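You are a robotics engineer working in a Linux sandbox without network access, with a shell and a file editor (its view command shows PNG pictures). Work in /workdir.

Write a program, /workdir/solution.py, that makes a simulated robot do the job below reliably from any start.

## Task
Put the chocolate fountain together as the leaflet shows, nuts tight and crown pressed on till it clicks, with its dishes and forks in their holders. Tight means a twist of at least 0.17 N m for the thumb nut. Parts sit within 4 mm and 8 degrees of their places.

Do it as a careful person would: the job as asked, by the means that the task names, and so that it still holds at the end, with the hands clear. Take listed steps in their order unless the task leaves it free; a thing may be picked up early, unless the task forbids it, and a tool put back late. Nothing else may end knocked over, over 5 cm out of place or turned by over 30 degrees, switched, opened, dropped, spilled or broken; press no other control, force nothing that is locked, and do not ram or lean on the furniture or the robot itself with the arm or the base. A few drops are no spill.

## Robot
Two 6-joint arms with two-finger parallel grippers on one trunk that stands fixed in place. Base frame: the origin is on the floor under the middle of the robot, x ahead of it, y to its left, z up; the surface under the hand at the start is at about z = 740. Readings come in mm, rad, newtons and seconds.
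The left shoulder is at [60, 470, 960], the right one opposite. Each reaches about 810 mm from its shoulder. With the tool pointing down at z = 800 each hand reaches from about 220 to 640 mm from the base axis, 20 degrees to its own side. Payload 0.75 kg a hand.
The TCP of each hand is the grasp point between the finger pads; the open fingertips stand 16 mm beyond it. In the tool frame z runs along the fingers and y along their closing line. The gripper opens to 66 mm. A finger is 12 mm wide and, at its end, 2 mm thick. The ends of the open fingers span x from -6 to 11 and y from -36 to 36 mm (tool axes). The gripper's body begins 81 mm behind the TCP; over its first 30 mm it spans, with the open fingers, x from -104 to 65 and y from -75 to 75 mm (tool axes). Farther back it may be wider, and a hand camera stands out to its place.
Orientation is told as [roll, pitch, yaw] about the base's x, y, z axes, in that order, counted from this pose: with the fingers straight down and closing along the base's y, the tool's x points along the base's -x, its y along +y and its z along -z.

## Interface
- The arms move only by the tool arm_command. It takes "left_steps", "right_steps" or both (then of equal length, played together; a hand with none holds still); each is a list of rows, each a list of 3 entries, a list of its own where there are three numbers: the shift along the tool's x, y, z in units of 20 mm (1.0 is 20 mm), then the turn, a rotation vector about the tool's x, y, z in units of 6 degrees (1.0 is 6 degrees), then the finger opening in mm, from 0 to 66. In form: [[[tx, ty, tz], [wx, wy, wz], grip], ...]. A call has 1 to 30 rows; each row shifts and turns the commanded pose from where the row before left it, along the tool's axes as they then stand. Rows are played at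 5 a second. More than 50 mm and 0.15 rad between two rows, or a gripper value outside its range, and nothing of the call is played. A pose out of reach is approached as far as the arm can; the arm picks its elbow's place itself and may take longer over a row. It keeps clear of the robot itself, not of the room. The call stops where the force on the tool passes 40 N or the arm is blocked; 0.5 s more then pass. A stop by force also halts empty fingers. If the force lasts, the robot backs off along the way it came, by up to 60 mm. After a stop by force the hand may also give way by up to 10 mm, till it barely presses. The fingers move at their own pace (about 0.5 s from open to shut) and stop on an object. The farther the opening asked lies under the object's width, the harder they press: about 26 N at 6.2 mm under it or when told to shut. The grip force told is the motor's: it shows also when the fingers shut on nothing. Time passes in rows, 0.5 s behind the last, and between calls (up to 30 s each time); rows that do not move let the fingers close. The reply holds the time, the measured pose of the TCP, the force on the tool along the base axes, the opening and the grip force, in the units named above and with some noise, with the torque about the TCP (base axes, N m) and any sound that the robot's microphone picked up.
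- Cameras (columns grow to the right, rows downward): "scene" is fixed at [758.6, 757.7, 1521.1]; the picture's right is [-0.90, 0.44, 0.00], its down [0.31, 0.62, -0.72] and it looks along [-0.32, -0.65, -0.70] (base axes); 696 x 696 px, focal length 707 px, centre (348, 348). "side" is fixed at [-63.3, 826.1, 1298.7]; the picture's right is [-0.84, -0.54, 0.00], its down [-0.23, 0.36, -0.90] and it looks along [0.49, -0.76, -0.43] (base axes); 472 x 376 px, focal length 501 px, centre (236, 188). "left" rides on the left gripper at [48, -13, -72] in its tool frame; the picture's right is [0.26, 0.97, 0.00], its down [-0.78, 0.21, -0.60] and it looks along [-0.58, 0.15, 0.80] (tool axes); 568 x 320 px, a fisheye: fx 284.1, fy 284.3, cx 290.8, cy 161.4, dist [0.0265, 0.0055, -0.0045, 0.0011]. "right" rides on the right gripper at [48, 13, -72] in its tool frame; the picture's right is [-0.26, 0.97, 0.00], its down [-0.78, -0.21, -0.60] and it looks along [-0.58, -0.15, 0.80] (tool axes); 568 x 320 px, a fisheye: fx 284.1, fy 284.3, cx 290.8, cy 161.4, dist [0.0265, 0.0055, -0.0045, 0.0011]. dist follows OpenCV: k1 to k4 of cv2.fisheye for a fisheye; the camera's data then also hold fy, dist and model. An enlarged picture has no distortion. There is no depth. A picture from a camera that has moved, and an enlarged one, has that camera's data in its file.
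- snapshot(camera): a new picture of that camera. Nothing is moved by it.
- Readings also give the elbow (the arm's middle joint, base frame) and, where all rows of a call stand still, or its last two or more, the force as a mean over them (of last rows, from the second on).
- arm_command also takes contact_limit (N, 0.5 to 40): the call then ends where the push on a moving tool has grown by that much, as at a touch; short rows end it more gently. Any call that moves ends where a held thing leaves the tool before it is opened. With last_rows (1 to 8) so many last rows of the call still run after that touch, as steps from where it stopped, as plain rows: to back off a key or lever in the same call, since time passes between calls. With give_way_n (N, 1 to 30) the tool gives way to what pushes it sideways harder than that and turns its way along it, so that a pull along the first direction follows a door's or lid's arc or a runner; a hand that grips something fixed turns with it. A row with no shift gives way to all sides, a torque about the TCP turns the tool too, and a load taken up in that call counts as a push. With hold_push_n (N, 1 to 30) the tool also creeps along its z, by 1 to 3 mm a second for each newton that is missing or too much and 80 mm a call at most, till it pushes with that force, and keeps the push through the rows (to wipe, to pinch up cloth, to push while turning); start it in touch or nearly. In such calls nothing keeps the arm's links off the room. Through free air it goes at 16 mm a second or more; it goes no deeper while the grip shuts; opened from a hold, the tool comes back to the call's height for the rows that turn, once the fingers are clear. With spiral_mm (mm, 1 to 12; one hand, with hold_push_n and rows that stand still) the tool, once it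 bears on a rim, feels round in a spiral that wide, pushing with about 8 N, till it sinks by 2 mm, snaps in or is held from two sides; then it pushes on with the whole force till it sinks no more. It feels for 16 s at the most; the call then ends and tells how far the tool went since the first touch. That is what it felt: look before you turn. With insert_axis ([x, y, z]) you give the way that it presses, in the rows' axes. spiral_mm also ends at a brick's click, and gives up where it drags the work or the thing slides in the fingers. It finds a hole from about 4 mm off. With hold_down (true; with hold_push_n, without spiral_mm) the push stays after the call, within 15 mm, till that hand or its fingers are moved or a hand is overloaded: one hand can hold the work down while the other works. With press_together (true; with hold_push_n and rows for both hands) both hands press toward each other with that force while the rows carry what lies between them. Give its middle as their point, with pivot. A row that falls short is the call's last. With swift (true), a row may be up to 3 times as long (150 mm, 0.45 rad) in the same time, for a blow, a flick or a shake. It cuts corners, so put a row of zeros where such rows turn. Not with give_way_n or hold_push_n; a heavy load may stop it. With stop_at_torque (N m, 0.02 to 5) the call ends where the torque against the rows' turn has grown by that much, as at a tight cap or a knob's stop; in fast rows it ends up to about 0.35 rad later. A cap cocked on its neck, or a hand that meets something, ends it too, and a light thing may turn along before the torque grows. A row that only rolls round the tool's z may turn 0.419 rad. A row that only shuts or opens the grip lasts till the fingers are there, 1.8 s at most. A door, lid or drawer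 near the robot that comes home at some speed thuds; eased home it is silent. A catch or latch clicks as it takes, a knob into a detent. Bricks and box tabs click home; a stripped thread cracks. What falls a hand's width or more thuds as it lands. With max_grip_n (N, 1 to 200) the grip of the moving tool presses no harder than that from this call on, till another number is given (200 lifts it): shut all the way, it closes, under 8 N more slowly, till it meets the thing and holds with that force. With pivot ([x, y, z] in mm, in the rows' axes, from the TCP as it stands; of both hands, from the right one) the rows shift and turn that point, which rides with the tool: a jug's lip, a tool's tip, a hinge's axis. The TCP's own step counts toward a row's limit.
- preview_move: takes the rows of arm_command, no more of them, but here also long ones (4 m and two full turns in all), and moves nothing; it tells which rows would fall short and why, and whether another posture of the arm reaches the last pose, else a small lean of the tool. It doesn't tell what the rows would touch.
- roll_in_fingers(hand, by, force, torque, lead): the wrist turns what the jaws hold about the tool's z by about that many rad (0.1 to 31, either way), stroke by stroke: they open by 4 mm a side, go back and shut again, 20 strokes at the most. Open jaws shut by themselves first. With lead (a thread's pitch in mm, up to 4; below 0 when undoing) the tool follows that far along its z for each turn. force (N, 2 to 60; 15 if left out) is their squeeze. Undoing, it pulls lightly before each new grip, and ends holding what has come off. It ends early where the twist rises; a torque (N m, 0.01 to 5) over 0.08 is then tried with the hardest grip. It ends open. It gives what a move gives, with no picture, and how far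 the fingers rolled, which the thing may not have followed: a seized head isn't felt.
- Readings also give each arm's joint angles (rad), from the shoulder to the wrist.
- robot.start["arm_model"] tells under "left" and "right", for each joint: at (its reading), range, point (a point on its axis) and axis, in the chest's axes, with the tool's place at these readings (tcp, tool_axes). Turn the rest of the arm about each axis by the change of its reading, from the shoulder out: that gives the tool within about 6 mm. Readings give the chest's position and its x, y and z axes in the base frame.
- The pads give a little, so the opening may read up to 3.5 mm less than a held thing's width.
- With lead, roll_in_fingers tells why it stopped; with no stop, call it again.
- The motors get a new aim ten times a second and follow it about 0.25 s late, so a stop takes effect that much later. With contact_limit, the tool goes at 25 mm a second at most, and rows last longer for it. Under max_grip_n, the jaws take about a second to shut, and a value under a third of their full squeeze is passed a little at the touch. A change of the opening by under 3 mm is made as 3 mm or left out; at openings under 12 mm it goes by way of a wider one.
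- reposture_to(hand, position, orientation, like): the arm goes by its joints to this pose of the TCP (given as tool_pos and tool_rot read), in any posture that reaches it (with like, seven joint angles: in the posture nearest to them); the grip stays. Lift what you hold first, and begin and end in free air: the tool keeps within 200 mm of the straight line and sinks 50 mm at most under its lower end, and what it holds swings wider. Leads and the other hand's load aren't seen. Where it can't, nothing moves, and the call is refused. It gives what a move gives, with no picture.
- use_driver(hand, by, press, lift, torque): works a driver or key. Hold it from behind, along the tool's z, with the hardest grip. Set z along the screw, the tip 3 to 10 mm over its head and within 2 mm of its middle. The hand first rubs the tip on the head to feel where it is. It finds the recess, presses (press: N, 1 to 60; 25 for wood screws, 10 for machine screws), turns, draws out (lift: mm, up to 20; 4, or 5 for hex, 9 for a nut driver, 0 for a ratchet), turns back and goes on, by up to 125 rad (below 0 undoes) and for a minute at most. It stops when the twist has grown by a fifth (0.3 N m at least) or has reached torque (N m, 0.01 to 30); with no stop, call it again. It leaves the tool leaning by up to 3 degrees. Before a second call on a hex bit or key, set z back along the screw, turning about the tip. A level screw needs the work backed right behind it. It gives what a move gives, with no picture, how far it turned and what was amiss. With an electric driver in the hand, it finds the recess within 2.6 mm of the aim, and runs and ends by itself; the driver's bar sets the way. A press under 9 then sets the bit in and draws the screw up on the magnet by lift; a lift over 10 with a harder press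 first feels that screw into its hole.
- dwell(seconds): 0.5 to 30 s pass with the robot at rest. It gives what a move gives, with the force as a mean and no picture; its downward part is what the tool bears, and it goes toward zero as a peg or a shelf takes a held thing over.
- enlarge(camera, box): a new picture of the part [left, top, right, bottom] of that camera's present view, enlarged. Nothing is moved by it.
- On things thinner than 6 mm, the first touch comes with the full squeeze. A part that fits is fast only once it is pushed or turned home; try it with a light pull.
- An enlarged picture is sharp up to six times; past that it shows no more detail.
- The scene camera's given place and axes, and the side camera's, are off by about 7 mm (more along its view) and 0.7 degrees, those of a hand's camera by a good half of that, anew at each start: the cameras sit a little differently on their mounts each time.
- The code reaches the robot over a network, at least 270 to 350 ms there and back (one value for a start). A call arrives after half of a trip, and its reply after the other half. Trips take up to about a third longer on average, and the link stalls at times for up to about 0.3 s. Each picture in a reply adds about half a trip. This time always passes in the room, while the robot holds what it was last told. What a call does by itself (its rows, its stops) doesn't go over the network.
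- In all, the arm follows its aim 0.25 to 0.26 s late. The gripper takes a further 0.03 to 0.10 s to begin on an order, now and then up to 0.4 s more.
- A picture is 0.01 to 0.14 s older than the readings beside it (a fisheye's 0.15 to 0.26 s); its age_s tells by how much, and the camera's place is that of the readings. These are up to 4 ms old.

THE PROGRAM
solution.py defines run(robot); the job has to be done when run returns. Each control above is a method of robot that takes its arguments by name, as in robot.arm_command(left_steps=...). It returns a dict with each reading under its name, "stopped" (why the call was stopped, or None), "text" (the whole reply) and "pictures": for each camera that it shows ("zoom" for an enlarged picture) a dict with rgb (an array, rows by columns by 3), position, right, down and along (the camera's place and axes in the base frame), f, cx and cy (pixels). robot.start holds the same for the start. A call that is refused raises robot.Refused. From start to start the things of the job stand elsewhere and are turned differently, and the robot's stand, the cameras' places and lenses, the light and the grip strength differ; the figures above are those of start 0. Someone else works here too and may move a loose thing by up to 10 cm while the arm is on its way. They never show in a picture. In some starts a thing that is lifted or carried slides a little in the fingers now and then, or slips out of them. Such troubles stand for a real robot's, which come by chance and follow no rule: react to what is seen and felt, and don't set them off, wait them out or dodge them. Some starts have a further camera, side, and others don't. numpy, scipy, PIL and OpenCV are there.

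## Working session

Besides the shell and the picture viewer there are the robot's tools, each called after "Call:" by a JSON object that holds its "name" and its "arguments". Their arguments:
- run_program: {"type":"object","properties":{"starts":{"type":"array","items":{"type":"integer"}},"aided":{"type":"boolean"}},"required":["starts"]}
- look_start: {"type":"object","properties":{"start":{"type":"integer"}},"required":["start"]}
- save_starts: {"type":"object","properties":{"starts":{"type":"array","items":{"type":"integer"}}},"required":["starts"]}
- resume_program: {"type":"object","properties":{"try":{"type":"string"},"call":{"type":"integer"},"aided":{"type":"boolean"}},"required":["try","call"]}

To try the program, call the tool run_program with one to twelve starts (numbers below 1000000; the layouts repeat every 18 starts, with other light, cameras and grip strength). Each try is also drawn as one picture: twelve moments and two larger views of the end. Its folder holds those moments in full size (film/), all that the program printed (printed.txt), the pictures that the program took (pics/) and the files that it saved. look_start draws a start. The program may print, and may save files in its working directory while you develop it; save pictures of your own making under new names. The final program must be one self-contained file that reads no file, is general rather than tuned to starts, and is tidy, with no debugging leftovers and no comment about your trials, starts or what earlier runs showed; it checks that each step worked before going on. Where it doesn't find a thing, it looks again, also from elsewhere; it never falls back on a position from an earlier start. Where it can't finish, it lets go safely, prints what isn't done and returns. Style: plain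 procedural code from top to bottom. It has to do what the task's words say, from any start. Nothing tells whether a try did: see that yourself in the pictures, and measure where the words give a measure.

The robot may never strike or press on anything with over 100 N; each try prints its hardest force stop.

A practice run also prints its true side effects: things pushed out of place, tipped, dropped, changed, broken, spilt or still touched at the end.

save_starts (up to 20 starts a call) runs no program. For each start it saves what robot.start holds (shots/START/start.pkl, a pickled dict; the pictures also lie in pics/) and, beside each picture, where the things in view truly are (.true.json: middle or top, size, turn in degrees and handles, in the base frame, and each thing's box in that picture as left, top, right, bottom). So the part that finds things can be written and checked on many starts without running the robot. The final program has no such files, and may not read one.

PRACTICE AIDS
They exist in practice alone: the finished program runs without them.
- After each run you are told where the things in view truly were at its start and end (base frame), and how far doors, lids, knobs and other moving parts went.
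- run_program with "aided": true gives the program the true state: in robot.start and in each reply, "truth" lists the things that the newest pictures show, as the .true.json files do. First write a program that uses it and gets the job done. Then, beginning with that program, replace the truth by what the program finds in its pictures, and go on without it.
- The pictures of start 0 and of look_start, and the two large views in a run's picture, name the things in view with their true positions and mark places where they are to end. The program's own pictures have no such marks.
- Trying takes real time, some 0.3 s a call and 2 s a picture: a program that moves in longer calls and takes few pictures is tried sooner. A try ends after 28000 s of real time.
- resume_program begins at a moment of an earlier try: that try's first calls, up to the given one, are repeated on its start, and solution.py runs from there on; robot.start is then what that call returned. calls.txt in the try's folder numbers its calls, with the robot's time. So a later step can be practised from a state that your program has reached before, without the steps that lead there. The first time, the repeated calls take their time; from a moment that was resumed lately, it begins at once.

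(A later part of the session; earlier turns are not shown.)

```bash
cd /workdir && cat src/60_seeing* src/65_finding*
```

```text
# ---------------------------------------------------------------- looking

cameras = {}
BODY_SHAPES = {hand: make_shape((-15, 0, -125), 130, hulls=[hull(p) for p in body_pieces(hand)]) for hand in HANDS}
LINK_SHAPE = make_shape((0, 0, 150), 200, cones=lathe([(0, -40), (42, -40), (42, 330), (0, 330)]))


def arm_screens(hand, own):
    """The parts of an arm that may be in the way of a camera; for its own camera only the fingers."""
    tool, wide = tool_pose(hand), np.array([1.04, 1.01, 1.0])
    pieces = [hull(np.vstack([p * wide + d for d in np.vstack([np.eye(3), -np.eye(3)]) * (0.5 if own else 2)]))
              for p in finger_pieces(arms[hand]["width"])]
    screens = [(make_shape((0, 0, -35), 100, hulls=pieces), tool)]
    if not own:
        points = carry(stand_of(hand), links(hand, arms[hand]["q"])[0][1:4])
        screens += [(LINK_SHAPE, frame(a, turn(swing(EZ, b - a)))) for a, b in zip(points, points[1:])]
        screens.append((BODY_SHAPES[hand], tool))
    return screens


def thing_screens(*skip):
    return [(SHAPES[t["name"]], t["pose"]) for t in things if not any(t is s for s in skip)]


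def lens_of(name):
    """A camera's whole view as it stands now, without a new picture."""
    pose = tool_pose(name) @ mount_of(name) if name in HANDS else cameras[name]["pose"]
    return dict(cameras[name], pose=pose, name=name, screens=[s for hand in HANDS for s in arm_screens(hand, hand == name)])


def pixels_of(name, points):
    """Where some points lie in a camera's whole picture, and whether it holds any of them."""
    lens = lens_of(name)
    uv = project(lens, points[unit(points - lens["pose"][:3, 3]) @ lens["pose"][:3, 2] > 0.55])
    return uv, in_picture(lens, uv).any()


def look(name, points=None):
    """A new picture of a camera, enlarged to hold some points if they are in its view."""
    lens = lens_of(name)
    uv, shown = (None, False) if points is None else pixels_of(name, points)
    if shown:
        size = np.array(lens["rgb"].shape[1::-1])
        box = np.round(np.append(np.clip(uv.min(0) - 6, 0, size), np.clip(uv.max(0) + 6, 0, size))).astype(int)
        picture = link["robot"].enlarge(camera=name, box=box.tolist())["pictures"]["zoom"]
    else:
        picture = link["robot"].snapshot(camera=name)["pictures"][name]
    return dict(make_view(picture), pose=lens["pose"], name=name, screens=lens["screens"])


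def around(p, r):
    return np.asarray(p, float) + r * np.vstack([np.eye(3), -np.eye(3), unit(np.array(np.meshgrid(*[(-1, 1)] * 3)).reshape(3, -1).T)])


def extent(thing, margin, pose=None):
    P = carry(thing["pose"] if pose is None else pose, thing_points(thing))
    return np.vstack([P + d for d in around((0, 0, 0), margin)[:6]])


def fixed_parts(skip=None):
    return [(SHAPES[t["name"]], t["pose"]) for t in things if t.get("landmark") and t is not skip]


def loose_screens():
    return [(SHAPES[t["name"]], t["pose"]) for t in things if not t.get("landmark")]


def find_camera(view, doubt):
    """Correct a view's pose from the fountain's fixed parts in it; doubt (mm) is how far off they may appear."""
    eye, axes, parts = view["pose"][:3, 3], view["pose"][:3, :3], fixed_parts()
    far = norm(eye - SHAPES["base"]["middle"])
    starts = [np.eye(4)]
    if doubt > 4:
        step = max(doubt / 12, 2) / far
        moves = move_grid(*[(as_turn(axes[:, k]), doubt / far, step) for k in (0, 1)], (as_turn(axes[:, 2]), doubt / 400, 1.5 * RAD))
        scores = vote(view, *parts[0], moves, eye, step * far, loose_screens())
        starts = [nudged(np.eye(4), move, eye) for move in best_moves(moves, scores, 3, 8, far)]
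    reaches = [r for r in (8, 6, 4, 3, 2, 1.2, 0.8) if r <= max(doubt, 2)]
    fits = [fit(parts, start, [view], [doubt] * 3 + [doubt / 300] * 3, reaches=reaches, screens=loose_screens(), prior=np.eye(4)) for start in starts]
    best = max(fits, key=lambda f: f["found"])
    if best["found"] < 0.4 or best["count"] < 40:
        return None
    view["pose"] = inverse(best["pose"]) @ view["pose"]
    view["screens"] = [(shape, inverse(best["pose"]) @ pose) for shape, pose in view["screens"]]
    return best


def calibrate_mount(hand):
    """Find where a hand's camera sits from the outlines of the open fingers."""
    arm, shape = arms[hand], fingers_shape(arms[hand]["width"])
    view = dict(look(hand, carry(tool_pose(hand), around((3, 0, 0), 50))), pose=arm["mount"], screens=[])
    fine, tried = move_grid(*[(as_shift(e), 3, 1.5) for e in np.eye(3)]), []
    for coarse in move_grid(*[(as_shift(e), 12, 6) for e in np.eye(3)]):
        scores = vote(view, shape, frame(coarse[:3]), fine, TIP, 1.5)
        tried.append((scores.max(), coarse[:3] + fine[scores.argmax(), :3]))
    fits = [fit([(shape, np.eye(4))], frame(shift), [view], [5] * 3 + [0.6 * RAD] * 3, about=arm["mount"][:3, 3],
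                reaches=(2, 1.5, 1, 0.6, 0.4, 0.3), prior=np.eye(4)) for _, shift in sorted(tried, key=lambda t: -t[0])[:4]]
    best = max(fits, key=lambda f: f["found"])
    if best["found"] > 0.75:
        arm["mount"] = inverse(best["pose"]) @ arm["mount"]
    return best["found"] > 0.75


def red_spot(view):
    """The middle of the motor housing, taken as the largest red patch."""
    rgb = cv2.GaussianBlur(view["rgb"], (0, 0), 1.5).astype(float)
    red = (rgb[..., 0] > 1.7 * rgb[..., 1:].max(2)) & (rgb[..., 0] > 45)
    count, _, stats, middles = cv2.connectedComponentsWithStats(red.astype(np.uint8))
    if count < 2:
        return None
    k = 1 + stats[1:, 4].argmax()
    p = at_height(view, middles[k], 52)
    return p if stats[k, 4] > 8000 * px_per_mm(view, p) ** 2 else None


def move_origin(M):
    """Make the pose M the origin of the frame that everything is told in."""
    for hand, arm in arms.items():
        arm["stand"] = inverse(M) @ stand_of(hand)
        arm["errors"][:6] = 0
    for item in [room, *cameras.values()] + [t for t in things if t["name"] != "base" and not t.get("done")]:
        item["pose"] = inverse(M) @ item["pose"]


def search_base(view, p):
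    """The likeliest pose of the fountain's base near a point."""
    moves, tried = move_grid((as_shift(EX), 32, 4), (as_shift(EY), 32, 4), (as_turn(EZ), 3 * RAD, 1.5 * RAD)), []
    for yaw in np.arange(-42, 43, 7) * RAD:
        pose = upright(p * [1, 1, 0], yaw)
        scores = vote(view, SHAPES["base"], pose, moves, p, 4, [(SHAPES[t["name"]], pose @ t["pose"]) for t in things if t.get("done")])
        tried.append((scores.max(), nudged(pose, moves[scores.argmax()], p)))
    return max(tried, key=lambda t: t[0])[1]


def find_base(name):
    """Put the origin under the fountain's base, as one camera shows it."""
    p = red_spot(look(name))
    if p is not None:
        move_origin(search_base(look(name, around(p, 230)), p))
        room["pose"] = np.eye(4)
    return p is not None


def tints(view):
    """Redness, blueness and lightness of each pixel, on a log scale."""
    red, green, blue = np.moveaxis(np.log(cv2.GaussianBlur(view["rgb"], (0, 0), 1.0) + np.float32(4)), 2, 0)
    return np.dstack([red - green, blue - green, green])


def note_mat(view):
    """Keep the mat's colour as a camera shows it round the base."""
    P = move_grid((EX, 170, 10), (EY, 260, 10))
    uv = project(view, P[~hidden_in(view, P, view["screens"] + fixed_parts())])
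    cameras[view["name"]].setdefault("mat", np.median(pixels(tints(view), uv[in_picture(view, uv)]), axis=0))


def calibrate_fixed(name):
    view = look(name, np.vstack([extent(t, 25) for t in things if t.get("landmark")]))
    if find_camera(view, 35):
        cameras[name].update(pose=view["pose"], known=True)
        note_mat(view)


def calibrate_hand(hand, doubt):
    """Learn the arm's errors from a look at the fountain's fixed parts; tells whether that worked."""
    view = look(hand, np.vstack([extent(t, 0) for t in things if t.get("landmark")]))
    best = find_camera(view, doubt)
    if best:
        learn_errors(hand, arms[hand]["q"], view["pose"], SHAPES["base"]["middle"], 0.5 * best["cov"])
        note_mat(view)
    return best is not None


def gaze(hand, at, heading, tilt, far, roll=0.0):
    """The joint angles that put a point into the free upper part of the hand camera's picture."""
    R = tool_axes(heading, tilt) @ turn(EZ * roll)
    mount = arms[hand]["mount"]
    return angles_for(hand, frame(at - R @ (mount[:3, 3] + far * unit(mount[:3, 2] - 0.33 * mount[:3, 1])), R))


def hand_over(p, least):
    """Bring the nearer hand's camera over a point, some distance away at least; gives that hand."""
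    hand = "left" if carry(inverse(stand_of("left")), p)[1] > 0 else "right"
    out, blocks = p - carry(stand_of(hand), SHOULDER[hand]), obstacles(hand, other_arm=False)
    for far, more in itertools.product(range(least, 520, 50), (0, 15)):
        q = gaze(hand, p, np.arctan2(out[1], out[0]), (np.clip(norm(out[:2]) / 7 - 60, -15, 30) + more) * RAD, far)
        if within_range(q) > -0.05 and clearance(hand, q, hand_points(hand, 66), blocks) > 25:
            travel(hand, q, 66)
            return hand
    raise Trouble("no hand can look at a place")


def views_of(points, hands=()):
    """Pictures of some points from the fixed cameras and from some hands."""
    return [look(name, points) for name in cameras if (cameras[name].get("known") or name in hands) and pixels_of(name, points)[1]]


def follow_base():
    """Keep the origin under the fountain's base, which may have been pushed."""
    base = named("base")[0]
    views = views_of(extent(base, 30))
    for attempt in range(3):
        near = np.zeros(3) if attempt < 2 else red_spot(look(views[0]["name"]))
        start = np.eye(4) if attempt == 0 or near is None else search_base(views[0], near)
        screens = [(SHAPES[t["name"]], start @ t["pose"] if t.get("done") else t["pose"]) for t in things if t is not base]
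        best = fit([(SHAPES["base"], np.eye(4))], start, views, [3, 3, 0.01, 1e-4, 1e-4, 2 * RAD], reaches=(6, 4, 3, 2, 1.2, 0.8), screens=screens)
        say("BASE %.2f" % best["found"], best["count"], ptxt(best["pose"]))
        if best["found"] > 0.4:
            return move_origin(best["pose"])
    raise Trouble("the fountain's base is not to be seen")


def get_bearings(robot):
    """Find the fountain's base, and from it the true poses of the cameras and the hands."""
    link["robot"] = robot
    to_mat = frame((0, 0, -740 - MAT_THICKNESS))
    for hand in HANDS:
        arms[hand] = {"stand": to_mat, "errors": np.zeros(len(ERROR_SPREAD)), "cov": np.diag(ERROR_SPREAD ** 2), "grip": 66.0, "holds": None,
                      "sag": np.array([0, -0.026, -0.012, 0, 0, 0]), "rub": np.array([0.003, 0.021, 0.011, 0.003, 0.003, 0.003])}
    read(robot.start)
    for name, picture in robot.start["pictures"].items():
        cameras[name] = make_view(picture)
        cameras[name]["pose"] = to_mat @ cameras[name]["pose"]
        if name in HANDS:
            arms[name]["mount"] = inverse(tool_pose(name)) @ cameras[name]["pose"]
    for hand in HANDS:
        reposture(hand, PARKED[hand])
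    fixed = [name for name in cameras if name not in HANDS]
    if not any(find_base(name) for name in fixed):
        raise Trouble("the fountain's base is not to be seen")
    things.extend({"name": name, "pose": frame(p), "landmark": True} for name, p in (("base", (0, 0, 0)), ("rack", RACK)))
    things.extend({"name": "fork" if hole in RACK_HOLES else "auger", "pose": frame(RACK + (*hole, 0))} for hole in RACK_HOLES + [AUGER_HOLE])
    for name in fixed:
        calibrate_fixed(name)
    for hand in HANDS:
        side, doubt, mounted = SIDE[hand], 40, False
        for heading, tilt, far, roll in ((-25, 20, 400, 0), (-75, 10, 360, 0), (-40, 35, 380, 70), (-60, 32, 370, -50)):
            travel(hand, gaze(hand, np.array([0, 30.0 * side, 30]), side * heading * RAD, tilt * RAD, far, side * roll * RAD), 66)
            mounted = mounted or calibrate_mount(hand)
            if mounted and calibrate_hand(hand, doubt):
                doubt = 15
        if doubt > 15:
            raise Trouble("the %s hand's camera does not find the base" % hand)
    park("right")


# ---------------------------------------------------------------- finding the loose things

LOOSE = {"bowl": 1, "tower": 1, "large tier": 1, "medium tier": 1, "small tier": 1, "dish": 2, "crown": 1, "nut": 2}


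def named(name):
    return [t for t in things if t["name"] == name]


def empty_holes(name, mover=None):
    """The upright poses of an auger or a fork in those holes that hold no other one."""
    rack = named("rack")[0]["pose"]
    holes = [carry(rack, (*p, 0)) for p in (RACK_HOLES if name == "fork" else [AUGER_HOLE])] + [(*p, TRAY_TOP) for p in SOCKETS if name == "fork"]
    return [frame(p) for p in holes[::-1] if all(norm(t["pose"][:3, 3] - p) > 15 for t in named(name) if t is not mover)]


def across(far):
    return [(as_shift(EX), far), (as_shift(EY), far)]


def seek(views, thing, pose, axes, spread, grain=2.0, about=None, tries=3, shape=None):
    """Search some views for a thing near a pose, along some moves given with their extents, and fit it."""
    shape, screens = shape or SHAPES[thing["name"]], thing_screens(thing)
    about = carry(pose, shape["middle"]) if about is None else about
    small = [(move, far if move[:3].any() else min(far, 9 * RAD)) for move, far in axes]
    fine = move_grid(*[(move, far, grain / (1 if move[:3].any() else shape["size"])) for move, far in small])
    coarse = move_grid(*[(move, far - near, 16 * RAD) for (move, far), (_, near) in zip(axes, small)])
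    scores = np.concatenate([sum(vote(view, shape, nudged(pose, c, about), fine, about, grain, screens) for view in views) for c in coarse])
    moves = best_moves((coarse[:, None] + fine).reshape(-1, 6), scores, tries, 1.9 * grain, shape["size"])
    finest = max([0.5] + [1.2 / px_per_mm(view, about) for view in views])
    fits = [fit([(shape, np.eye(4))], start, views, spread, about=carry(start @ inverse(pose), about), screens=screens, prior=start,
                reaches=np.geomspace(1.5 * grain, finest, 5)) for start in [nudged(pose, move, about) for move in moves] or [pose]]
    return max(fits, key=lambda f: f["found"])


def standing_spread(name):
    return [4, 4, 1.5, 0.6 * RAD, 0.6 * RAD, 4 * RAD if name in TWOFOLD else 1e-4]


def best_yaw(view, thing, pose):
    """Turn a thing so that its holes, flange or flight meet the picture's edges."""
    shape = SHAPES[thing["name"]]
    marks = dict(shape, rings=shape["rings"][-2:], sides=shape["sides"][:0])
    moves = move_grid((as_shift(EX), 1, 1), (as_shift(EY), 1, 1))
    turns = [turned(pose, EZ * yaw) for yaw in np.arange(90) * (2 if thing["name"] in TWOFOLD else 4) * RAD]
    return max(turns, key=lambda M: vote(view, marks, M, moves, M[:3, 3], 1.5, thing_screens(thing), 90).max())


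def is_free(name, p):
    """Whether a thing could stand at a point, on the mat or the table beside it."""
    blocks = np.vstack([bulk_of(t) for t in things])
    blocks[:, 5] = -1e4
    return -250 < p[0] < 174 and abs(p[1]) < 495 and distances(np.array([[p[0], p[1], 3]]), blocks).min() > SHAPES[name]["bulk"][0, 4] - 6


def upright_fits(view, name, centre, radius):
    """Fits of an upright thing at its likeliest places within a radius of a point."""
    shape, screens, places = dict(SHAPES[name], lines=[]), thing_screens(), []
    tile = np.clip(0.08 * norm(view["pose"][:3, 3] - centre), 16, 48) // 4 * 4
    moves = move_grid(*[(*axis, 4) for axis in across(tile)])
    for offset in move_grid((EX, radius - tile, 2 * tile), (EY, radius - tile, 2 * tile)):
        pose = frame((centre + offset) * [1, 1, 0])
        if -245 - tile < pose[0, 3] < 170 + tile and in_picture(view, project(view, carry(pose, shape["middle"])), -20):
            scores = vote(view, shape, pose, moves, pose[:3, 3], 4, screens, 120)
            places += [(scores[k], pose[:3, 3] + moves[k, :3]) for k in scores.argsort()[-4:]]
    kept, thing = [], {"name": name}
    for _, p in sorted(places, key=lambda place: -place[0]):
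        if len(kept) < 3 + LOOSE[name] and all(norm(p - other) > 14 for other in kept) and is_free(name, p):
            kept.append(p)
    fits = [seek([view], thing, frame(p), across(6), standing_spread(name), tries=2, shape=shape) for p in kept]
    if name in TWOFOLD:
        fits = [seek([view], thing, best_yaw(view, thing, f["pose"]), across(2), standing_spread(name), tries=1)
                for f in sorted(fits, key=lambda f: -f["found"])[:2]]
    return fits


def grey_patches(view, skip=None):
    """Masks of the dark grey patches that are about as large as a nut and no part of a known thing."""
    red, blue, light = np.moveaxis(tints(view) - cameras[view["name"]]["mat"], 2, 0)
    grey = ((red > 0.12) & (blue > -0.13) & (light < -0.15) | (light < -1.15)).astype(np.uint8)
    rows, cols = np.nonzero(grey[::3, ::3])
    behind = at_height(view, 3 * np.column_stack([cols, rows]) + 1, -MAT_THICKNESS)
    own = np.zeros_like(grey[::3, ::3])
    own[rows, cols] = (behind[:, 0] > -256) & ~hidden_in(view, behind, view["screens"] + thing_screens(skip))
    grey *= np.kron(own, np.ones((3, 3), np.uint8))[:len(grey), :len(grey[0])]
    size = 2 * int(2.5 * px_per_mm(view, at_height(view, np.array(grey.shape[::-1]) / 2, 0))) + 1
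    grey = cv2.morphologyEx(grey, cv2.MORPH_OPEN, cv2.getStructuringElement(cv2.MORPH_ELLIPSE, (size, size)))
    count, labels, stats, middles = cv2.connectedComponentsWithStats(grey)
    return [labels == k for k in range(1, count) if 150 < stats[k, 4] / px_per_mm(view, at_height(view, middles[k], 0)) ** 2 < 1300]


def overlap(view, patch, points):
    """How well the outline round some points covers a patch, from 0 to 1."""
    inside = cv2.fillConvexPoly(np.zeros(patch.shape, np.uint8), cv2.convexHull(np.round(project(view, points)).astype(np.int32)), 1) > 0
    return np.sum(inside & patch) / np.sum(inside | patch)


def nut_fit(view, nut, patch):
    """The best fit of a nut to a patch: flat, leaning on the mat's edge, or standing on its rim."""
    uv = np.mean(np.nonzero(patch), axis=1)[::-1]
    x, middle = at_height(view, uv, 3)[0], SHAPES["nut"]["middle"]
    floors = [z for z, possible in ((0, x > MAT_EDGE - 8), (-MAT_THICKNESS, x < MAT_EDGE)) if possible]
    ways = [(np.eye(3), z + 7, 1) for z in floors]
    ways += [(turn(EZ * yaw) @ turn(EY * 90 * RAD), z + 12.2, 10) for z in floors for yaw in np.arange(0, 180, 22.5) * RAD]
    ways += [(turn(-EY * lean * RAD), 1, 10) for lean in (25, 40, 55) if abs(x - MAT_EDGE + 9) < 12]
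    fits = [seek([view], nut, frame(at_height(view, uv, z) - R @ middle, R), across(2),
                 [4, 4, 2] + [doubt * RAD] * 3, tries=1) for R, z, doubt in ways]
    for f in fits:
        f["found"] = np.sqrt(f["found"] * overlap(view, patch, carry(f["pose"], thing_points(nut))))
    return max(fits, key=lambda f: f["found"] + 0.04 * (lean_of(f["pose"]) < 10 * RAD))


def missing():
    return [name for name, count in LOOSE.items() if len(named(name)) < count]


def spot(view, centre, radius, least=0.66):
    """Add to the things those missing ones that a view shows clearly near a point."""
    for name in missing():
        if name == "nut":
            fits = [nut_fit(view, {"name": name}, patch) for patch in grey_patches(view)]
        else:
            fits = upright_fits(view, name, centre, radius)
        for best in sorted(fits, key=lambda f: -f["found"]):
            thing = {"name": name, "pose": best["pose"]}
            shown = in_picture(view, project(view, extent(thing, 0))).mean() > 0.7 and best["count"] > 14
            if name in missing() and best["found"] > least and shown and is_free(name, carry(best["pose"], SHAPES[name]["middle"])):
                things.append(thing)


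def vantages():
    """Views of the mat's parts with their middles and radii: from the fixed cameras, then from free hands."""
    corners = np.array([(a, b, 0) for a in (-1, 1) for b in (-1, 1)])
    for name in cameras:
        for x, y, radius in ((-40, 320, 215), (-40, -320, 215), (-150, 0, 170)) if cameras[name].get("known") else ():
            centre = np.array([x, y, 0.0])
            yield look(name, np.vstack([centre + radius * corners + EZ * z for z in (0, 60)])), centre, radius
    for x, y in ((-160, 70), (-150, 330), (40, 350)):
        for hand in HANDS:
            centre = np.array([x, y * SIDE[hand], 0.0])
            yield look(hand_over(centre, 370), around(centre, 170)), centre, 220


def survey(name=None):
    """Look about until all loose things are known."""
    seen = []
    for vantage in vantages() if missing() else ():
        seen.append(vantage)
        spot(*vantage)
        if not missing():
            return
    for vantage in seen:
        spot(*vantage, 0.55)
```

```bash
cd /workdir && cat src/70_grasps* src/80_handling*
```

```text
# ---------------------------------------------------------------- choosing a grasp

PAD, CORNER, BITE = np.array([3.4, 0, 8.0]), np.array([8.04, 0, 15.7]), np.array([3.4, 0, 11.5])
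STAND_OFF, RISE, CRAMPED = 70, 50, 100


def pinch(tilt, low, aside=0.0):
    """The tool's pose in a thing's frame: the pads on its axis, or aside of it, and the fingertips down to a height."""
    R = tool_axes(0, tilt * RAD)
    return frame(np.append(EY[:2] * aside - (R @ PAD)[:2], low - (R @ CORNER)[2]), R)


def kind(width, opening, low, tilts, spare_tilts, asides=(0,), step=15):
    """A thing's width where it is gripped, how far to open, its usual and its spare grasps, and their turns about its axis."""
    usual, spare = ([pinch(*grasp) for grasp in itertools.product(some, low, asides)] for some in (tilts, spare_tilts))
    return {"width": width, "opening": opening, "grasps": usual, "spare": spare, "yaws": np.arange(0, 360, step) * RAD}


KINDS = {
    "bowl": kind(2.7, 26, [22.5], (0, 15, 30), (-15, 45), (93.7, -93.7)),
    "tower": kind(26.9, 60, [143], (35, 45, 55, 25), (65, 75)),
    "nut": kind(24.4, 36, [5.5], [34], (20, 5)),
    "auger": kind(12.7, 40, [174], (70, 65, 75, 60), (50, 85)),
    "large tier": kind(45, 66, [23.5], (55, 58, 52), (35, 15)),
    "medium tier": kind(39, 62, [23.5], (50, 55, 45), (30, 10)),
    "small tier": kind(34, 58, [23.5], (50, 55, 45), (30, 10)),
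    "crown": kind(38.5, 62, [15], (50, 55, 45), (60, 70, 25)),
    "dish": kind(51, 66, [15], (0, 15, 30), (45, 55)),
    "fork": kind(11.7, 32, [130], (45, 58), (70, 82), step=5),
}
KINDS["fork"]["grasps"] += [pinch(65, 144), pinch(70, 144)]


def backed(M, by):
    return M @ frame((0, 0, -by))


def awkwardness(hand, M, rise, opening, blocks):
    """A cost of a tool pose with the way in along the fingers and the way up; infinite where a joint or the room runs out."""
    if M[2, 2] > 0.1:
        return np.inf
    poses = [M, backed(M, STAND_OFF / 2), backed(M, STAND_OFF), shifted(M, EZ * rise / 2), shifted(M, EZ * rise)]
    points, angles, margin, space = hand_points(hand, opening), [], np.inf, np.inf
    for pose in poses:
        angles.append(angles_for(hand, pose))
        margin = min(margin, within_range(angles[-1]))
        space = min(space, clearance(hand, angles[-1], points, blocks)) if margin > -0.06 else -np.inf
        if space < -1.5:
            return np.inf
    cost = 3 * np.exp(-margin / 0.15) + 4 * np.exp(-space / 8) + 0.25 * abs(angles[0][3]) + 0.15 * abs(angles[0][5])
    return cost + CRAMPED * (margin < 0 or space < 1.5)


def costs_round(hand, thing, pose, grasp, rise, opening, axis=EZ):
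    """The cost of a grasp of a thing at a pose, for each turn about an axis through its middle."""
    blocks, middle = obstacles(hand, [thing], other_arm=False), carry(pose, SHAPES[thing["name"]]["middle"])
    poses = [turned(pose @ grasp, axis * yaw, middle) for yaw in KINDS[thing["name"]]["yaws"]]
    return np.array([awkwardness(hand, M, rise, opening, blocks) for M in poses])


def has_fallen(thing):
    """Whether a thing is tipped or has come to rest on top of something."""
    return is_tipped(thing) or thing["pose"][2, 3] > (TRAY_TOP if thing["name"] == "fork" else 0) + 5


def grasps_for(thing):
    """A thing's usual grasps; for a fallen one also spare, shallower and rolled-over ones, counted from its lowest side."""
    spec, R = KINDS[thing["name"]], thing["pose"][:3, :3]
    if not has_fallen(thing):
        return spec["grasps"]
    lowest = upright((0, 0, 0), np.arctan2(-R[2, 1], -R[2, 0]))
    rolls = [np.eye(4)] + [turned(np.eye(4), EZ * np.pi, PAD)] * (SHAPES[thing["name"]]["middle"][2] > 50)
    return [lowest @ backed(grasp, by) @ roll for by in (0, 5) for roll in rolls for grasp in spec["grasps"] + spec["spare"]]


def plan_carry(hand, thing, goal, descent):
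    """The easiest way for a hand to take a thing to a goal: its cost, the grasp and the goal."""
    spec, best = KINDS[thing["name"]], (CRAMPED, None, goal)
    for rank, grasp in enumerate(grasps_for(thing)):
        take = costs_round(hand, thing, thing["pose"], grasp, RISE, spec["opening"], thing["pose"][:3, 2]) + 0.12 * rank
        if take.min() >= best[0]:
            continue
        leave = costs_round(hand, thing, goal, grasp, descent, release_opening(thing))
        costs = take + (np.minimum(leave, np.roll(leave, len(leave) // 2)) if thing["name"] in TWOFOLD else leave.min())
        if costs.min() < best[0]:
            best = (costs.min(), upright((0, 0, 0), spec["yaws"][costs.argmin()]) @ grasp, goal)
    return best


def release_opening(thing):
    return min(KINDS[thing["name"]]["width"] + (7 if thing["name"] == "nut" else 15), 66)


def plan_righting(hand, nut, goal):
    """The easiest way to take a tipped nut across its rim and set it down so that it falls flat, upper face up."""
    middle, axis = carry(nut["pose"], SHAPES["nut"]["middle"]), nut["pose"][:3, 2]
    axis = axis * np.sign(axis @ [-0.3, 0, 1])
    lean, best = np.arccos(axis[2]), (CRAMPED, None, goal)
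    blocks = obstacles(hand, [nut], other_arm=False)
    for way, tilt, out in itertools.product((1, -1), (28, 20, 14), (0, 3)):
        left = max(lean - (tilt + 36) * RAD, 0)
        down = turned(nut["pose"], unit(np.cross(axis, EZ)) * (lean - left), middle)
        down = shifted(down, goal[:3, 3] + EZ * (8 * np.cos(left) + 13.2 * np.sin(left)) - middle)
        R = tool_axes(np.arctan2(-way * axis[1], -way * axis[0]), way * tilt * RAD)
        M = frame(middle + out * axis - R @ BITE, R)
        cost = awkwardness(hand, M, RISE, KINDS["nut"]["opening"], blocks) + 2 * left
        if cost < best[0]:
            cost += costs_round(hand, nut, down, inverse(nut["pose"]) @ M, RISE, release_opening(nut)).min()
            best = min(best, (cost, inverse(nut["pose"]) @ M, down), key=lambda plan: plan[0])
    return best


def free_spots(thing):
    """Poses where a thing could be parked: empty holes for a slender one, else free places on the mat, first between the arms."""
    name = thing["name"]
    if name in SLENDER:
        return empty_holes(name, thing)
    blocks, rated = np.vstack([bulk_of(t) for t in things if t is not thing]), []
    blocks[:, 5] = -1e4
    radius = norm(thing_points(thing)[:, :2], axis=1).max()
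    for p in move_grid((EX, 180, 20), (EY, 440, 20)):
        space = min(distances(p[None] + 5 * EZ, blocks).min() - radius, 70)
        if space > 12 and MAT_EDGE + 18 < p[0] - radius and p[0] + radius / 2 < 174 and abs(p[1]) + radius / 2 < 489:
            rated.append((norm(p - [-160, 0, 0]) - 4 * space + 500 * (space < 22), p))
    places = []
    for _, p in sorted(rated, key=lambda r: r[0]):
        if len(places) < 12 and all(norm(p - other) > 45 for other in places):
            places.append(p)
    return [upright(p, yaw_of(thing["pose"]) + yaw * RAD) for p in places for yaw in ((0, 60, 120) if name in TWOFOLD else [0])]


def plan_direct(thing, goal, descent):
    """The cost, grasp, goal and hand of the easiest way to get a thing to a goal."""
    if is_tipped(thing) and thing["name"] in TWOFOLD + ("nut",):
        return (CRAMPED,)
    return min([(*plan_carry(hand, thing, goal, descent), hand) for hand in HANDS], key=lambda plan: plan[0])


def plan_relay(thing, goal, descent):
    """The like for a first move to a spot from where a hand can take the thing on to the goal."""
    plans, righting = [(CRAMPED,)], thing["name"] == "nut" and is_tipped(thing)
    for spot in free_spots(thing):
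        if norm((spot - goal)[:3, 3]) < 15 or len(plans) > 4:
            continue
        pose, thing["pose"] = thing["pose"], spot
        onward = plan_direct(thing, goal, descent)[0]
        thing["pose"] = pose
        for hand in HANDS if onward < CRAMPED else ():
            cost, *way = plan_righting(hand, thing, spot) if righting else plan_carry(hand, thing, spot, RISE)
            if cost < CRAMPED:
                plans.append((cost + onward, *way, hand))
    return min(plans, key=lambda plan: plan[0])


# ---------------------------------------------------------------- taking hold

def accept(thing, best):
    """Take a fit as a thing's pose; a thing that was not found is forgotten."""
    if best is None or best["found"] < 0.5 or best["count"] < 15:
        forget(thing)
        raise Trouble("the %s is not where it was" % thing["name"])
    thing["pose"] = best["pose"]


def lean_fit(views, thing, start, share=1.0):
    """The best fit of a slender thing that leans in its hole, within a share of its play from a pose."""
    leans = [(as_turn(e), share * SLENDER[thing["name"]]) for e in (EX, EY)]
    return seek(views, thing, start, leans, [1.5, 1.5, 0.7, 2 * RAD, 2 * RAD, 8 * RAD], 1.0, carry(start, EZ * 18), 6)


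def find_lean(thing, hands=()):
    """Find how a slender thing leans in its hole; tells whether it was seen."""
    start = upright(carry(thing["pose"], EZ * 18) - EZ * 18, yaw_of(thing["pose"]))
    views = views_of(extent(thing, 25, start), hands)
    if thing["name"] == "auger":
        start = best_yaw(views[0], thing, start)
    best = lean_fit(views, thing, start)
    for v in views: note("lean", thing, v, best)
    seen = best["found"] > 0.5 and best["count"] > 15
    if seen:
        thing["pose"] = best["pose"]
    return seen


def look_from_above(thing):
    """Find with the nearer hand's camera how a bowl or a tower is turned, or how a nut lies."""
    name, middle = thing["name"], carry(thing["pose"], SHAPES[thing["name"]]["middle"])
    view = look(hand_over(middle, 170 if name == "nut" else 290), extent(thing, 20))
    if name == "nut":
        fits = [nut_fit(view, thing, patch) for patch in grey_patches(view, thing)]
        best = min(fits, key=lambda f: norm(carry(f["pose"], SHAPES[name]["middle"]) - middle), default=None)
    else:
        best = seek([view], thing, thing["pose"], across(12), standing_spread(name), shape=dict(SHAPES[name], lines=[]))
        best = seek([view], thing, best_yaw(view, thing, best["pose"]), across(2), standing_spread(name), tries=1)
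    if best: note("above", thing, view, best)
    accept(thing, best)


def look_closely(hand, thing, doubt):
    """Find a thing anew with the camera of a hand that is about to take it."""
    view, name = look(hand, extent(thing, doubt)), thing["name"]
    if is_tipped(thing):
        best = seek([view], thing, thing["pose"], across(doubt), [3, 3, 1.5] + [(4 if name == "nut" else 1.5) * RAD] * 3)
    elif name in SLENDER:
        best = lean_fit([view], thing, thing["pose"], doubt / 12)
    else:
        best = seek([view], thing, thing["pose"], across(doubt) + [(as_turn(EZ), 6 * RAD)] * (name in TWOFOLD), standing_spread(name))
    note("close", thing, view, best)
    accept(thing, best)


def grip_spread(tool, slide, pivot):
    """How a held thing may sit between the pads: it slides and pivots in their plane, and hardly moves otherwise."""
    axes = np.kron(np.eye(2), tool[:3, :3])
    return axes @ np.diag(np.array([slide, 0.6, slide, 2 * RAD, pivot, 2 * RAD]) ** 2) @ axes.T


def is_holding(hand):
    return arms[hand]["width"] > KINDS[arms[hand]["holds"]["name"]]["width"] - 8


def find_in_hand(hand):
    """Find how the held thing sits between the fingers now; tells whether it was seen. Of a fork's swing its hand sees too little."""
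    thing, tool = arms[hand]["holds"], tool_pose(hand)
    view, fits, name = look(hand, extent(thing, 20)), [], thing["name"]
    for slide, pivot, droop in ((4, 0 if name == "fork" else 10, 6), (12, 24, 16)):
        axes = [(as_shift(tool[:3, 0]), slide), (as_shift(tool[:3, 2]), slide), (as_turn(tool[:3, 1]), pivot * RAD)]
        if name == "bowl":
            axes[:1] = [(as_turn(tool[:3, 0]), droop * RAD), (as_turn(tool[:3, 2]), 6 * RAD)]
        spread = grip_spread(tool, 2, 4 * RAD if pivot else 0.4 * RAD)
        fits.append(seek([view], thing, thing["pose"], axes, spread, 2 + slide // 12, carry(tool, PAD), 3 + slide // 4))
        note("held", thing, view, fits[-1])
        if fits[-1]["found"] > 0.65:
            break
    best = max(fits, key=lambda f: f["found"] + 0.05 * (f is fits[0]))
    seen = best["found"] > 0.4
    if not is_holding(hand) or name == "bowl" and not seen:
        lose(hand)
        raise Trouble("the %s has slipped out of the %s hand" % (name, hand))
    if seen:
        thing["pose"], thing["in hand"] = best["pose"], inverse(tool) @ best["pose"]
    return seen


def side_on(camera, tool):
    """How squarely a camera looks at the plane in which a held thing can swing, from 0 to 1."""
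    return abs(unit((tool[:2, 3] - camera["pose"][:2, 3])) @ tool[:2, 1])


def find_swing(hand):
    """Find from the fixed cameras how a held fork has swung between the pads; tells whether they show it."""
    fork, tool = arms[hand]["holds"], tool_pose(hand)
    views = [view for view in views_of(extent(fork, 35)) if side_on(view, tool) > 0.45]
    axes = np.kron(np.eye(2), tool[:3, :3])
    spread = axes @ np.diag(np.array([1.2, 1.2, 1.2, 0.3 * RAD, 2 * RAD, 0.3 * RAD]) ** 2) @ axes.T
    for far, off in ((9, 0), (24, 4)) if views else ():
        moves = [(as_turn(tool[:3, 1]), far * RAD), (as_shift(tool[:3, 1]), 2 + off / 2), (as_shift(np.cross(tool[:3, 1], EZ)), off)]
        best = seek(views, fork, fork["pose"], moves, spread, 1.0, carry(tool, PAD), 5)
        for v in views: note("swing", fork, v, best)
        if best["found"] > 0.6:
            if tool[:3, 1] @ best["cov"][3:, 3:] @ tool[:3, 1] < (0.9 * RAD) ** 2:
                fork["pose"], fork["in hand"] = best["pose"], inverse(tool) @ best["pose"]
                return True
            break
    return False


def show_fork(hand):
    """Hold a fork where a fixed camera shows its swing."""
    fork, fixed = arms[hand]["holds"], [camera for camera in cameras.values() if camera.get("known")]
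    for x, y in ((-130, 230), (-170, 90), (-60, 330)):
        if find_swing(hand):
            return
        spot, grasp = frame((x, y * SIDE[hand], 110)), inverse(fork["in hand"])
        tools = [turned(spot, EZ * yaw) @ grasp for yaw in KINDS["fork"]["yaws"]]
        costs = costs_round(hand, fork, spot, grasp, 0, arms[hand]["width"]) - [8 * max(side_on(c, M) for c in fixed) for M in tools]
        if costs.min() < CRAMPED / 2:
            travel(hand, angles_for(hand, tools[costs.argmin()]))


def lift(hand):
    """Raise the held thing; one that leans in a hole is stood upright first, since it would jam."""
    thing, start = arms[hand]["holds"], tool_pose(hand)
    M = start
    if thing["name"] in SLENDER and not is_tipped(thing):
        M = shifted(turned(M, swing(thing["pose"][:3, 2], EZ), carry(thing["pose"], EZ * 18)), EZ)
        glide(hand, M, 4, free=False)
    glide(hand, shifted(M, EZ * RISE), 6, free=False)
    if tool_pose(hand)[2, 3] < start[2, 3] + RISE / 2:
        glide(hand, start, 6, free=False)
        let_go(hand)
        raise Trouble("the %s does not come up" % thing["name"])


def take(hand, thing, grasp):
    """Close in on a thing while looking at it, grip it and lift it."""
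    spec = KINDS[thing["name"]]
    travel(hand, angles_for(hand, backed(thing["pose"] @ grasp, STAND_OFF)), spec["opening"])
    look_closely(hand, thing, 12)
    glide(hand, backed(thing["pose"] @ grasp, 24))
    look_closely(hand, thing, 4)
    M = thing["pose"] @ grasp
    glide(hand, backed(M, 8), 6)
    settle(hand, backed(M, 8), 1.2, tries=2)
    glide(hand, M, 4, free=False)
    settle(hand, M, 2, tries=1)
    width = grip_at(hand, 0)
    say('miss', miss_of(hand, M, TIP)[0], 'width', width)
    if abs(width - spec["width"] + 1) > 4.5:
        grip_at(hand, spec["opening"])
        raise Trouble("the %s hand has missed the %s" % (hand, thing["name"]))
    thing["in hand"] = inverse(tool_pose(hand)) @ thing["pose"]
    arms[hand]["holds"] = thing
    lift(hand)
    find_in_hand(hand)


def let_go(hand):
    """Open the fingers and draw the hand back along them."""
    thing = arms[hand]["holds"]
    arms[hand]["holds"] = None
    grip_at(hand, release_opening(thing))
    glide(hand, backed(tool_pose(hand), STAND_OFF), 8)
```

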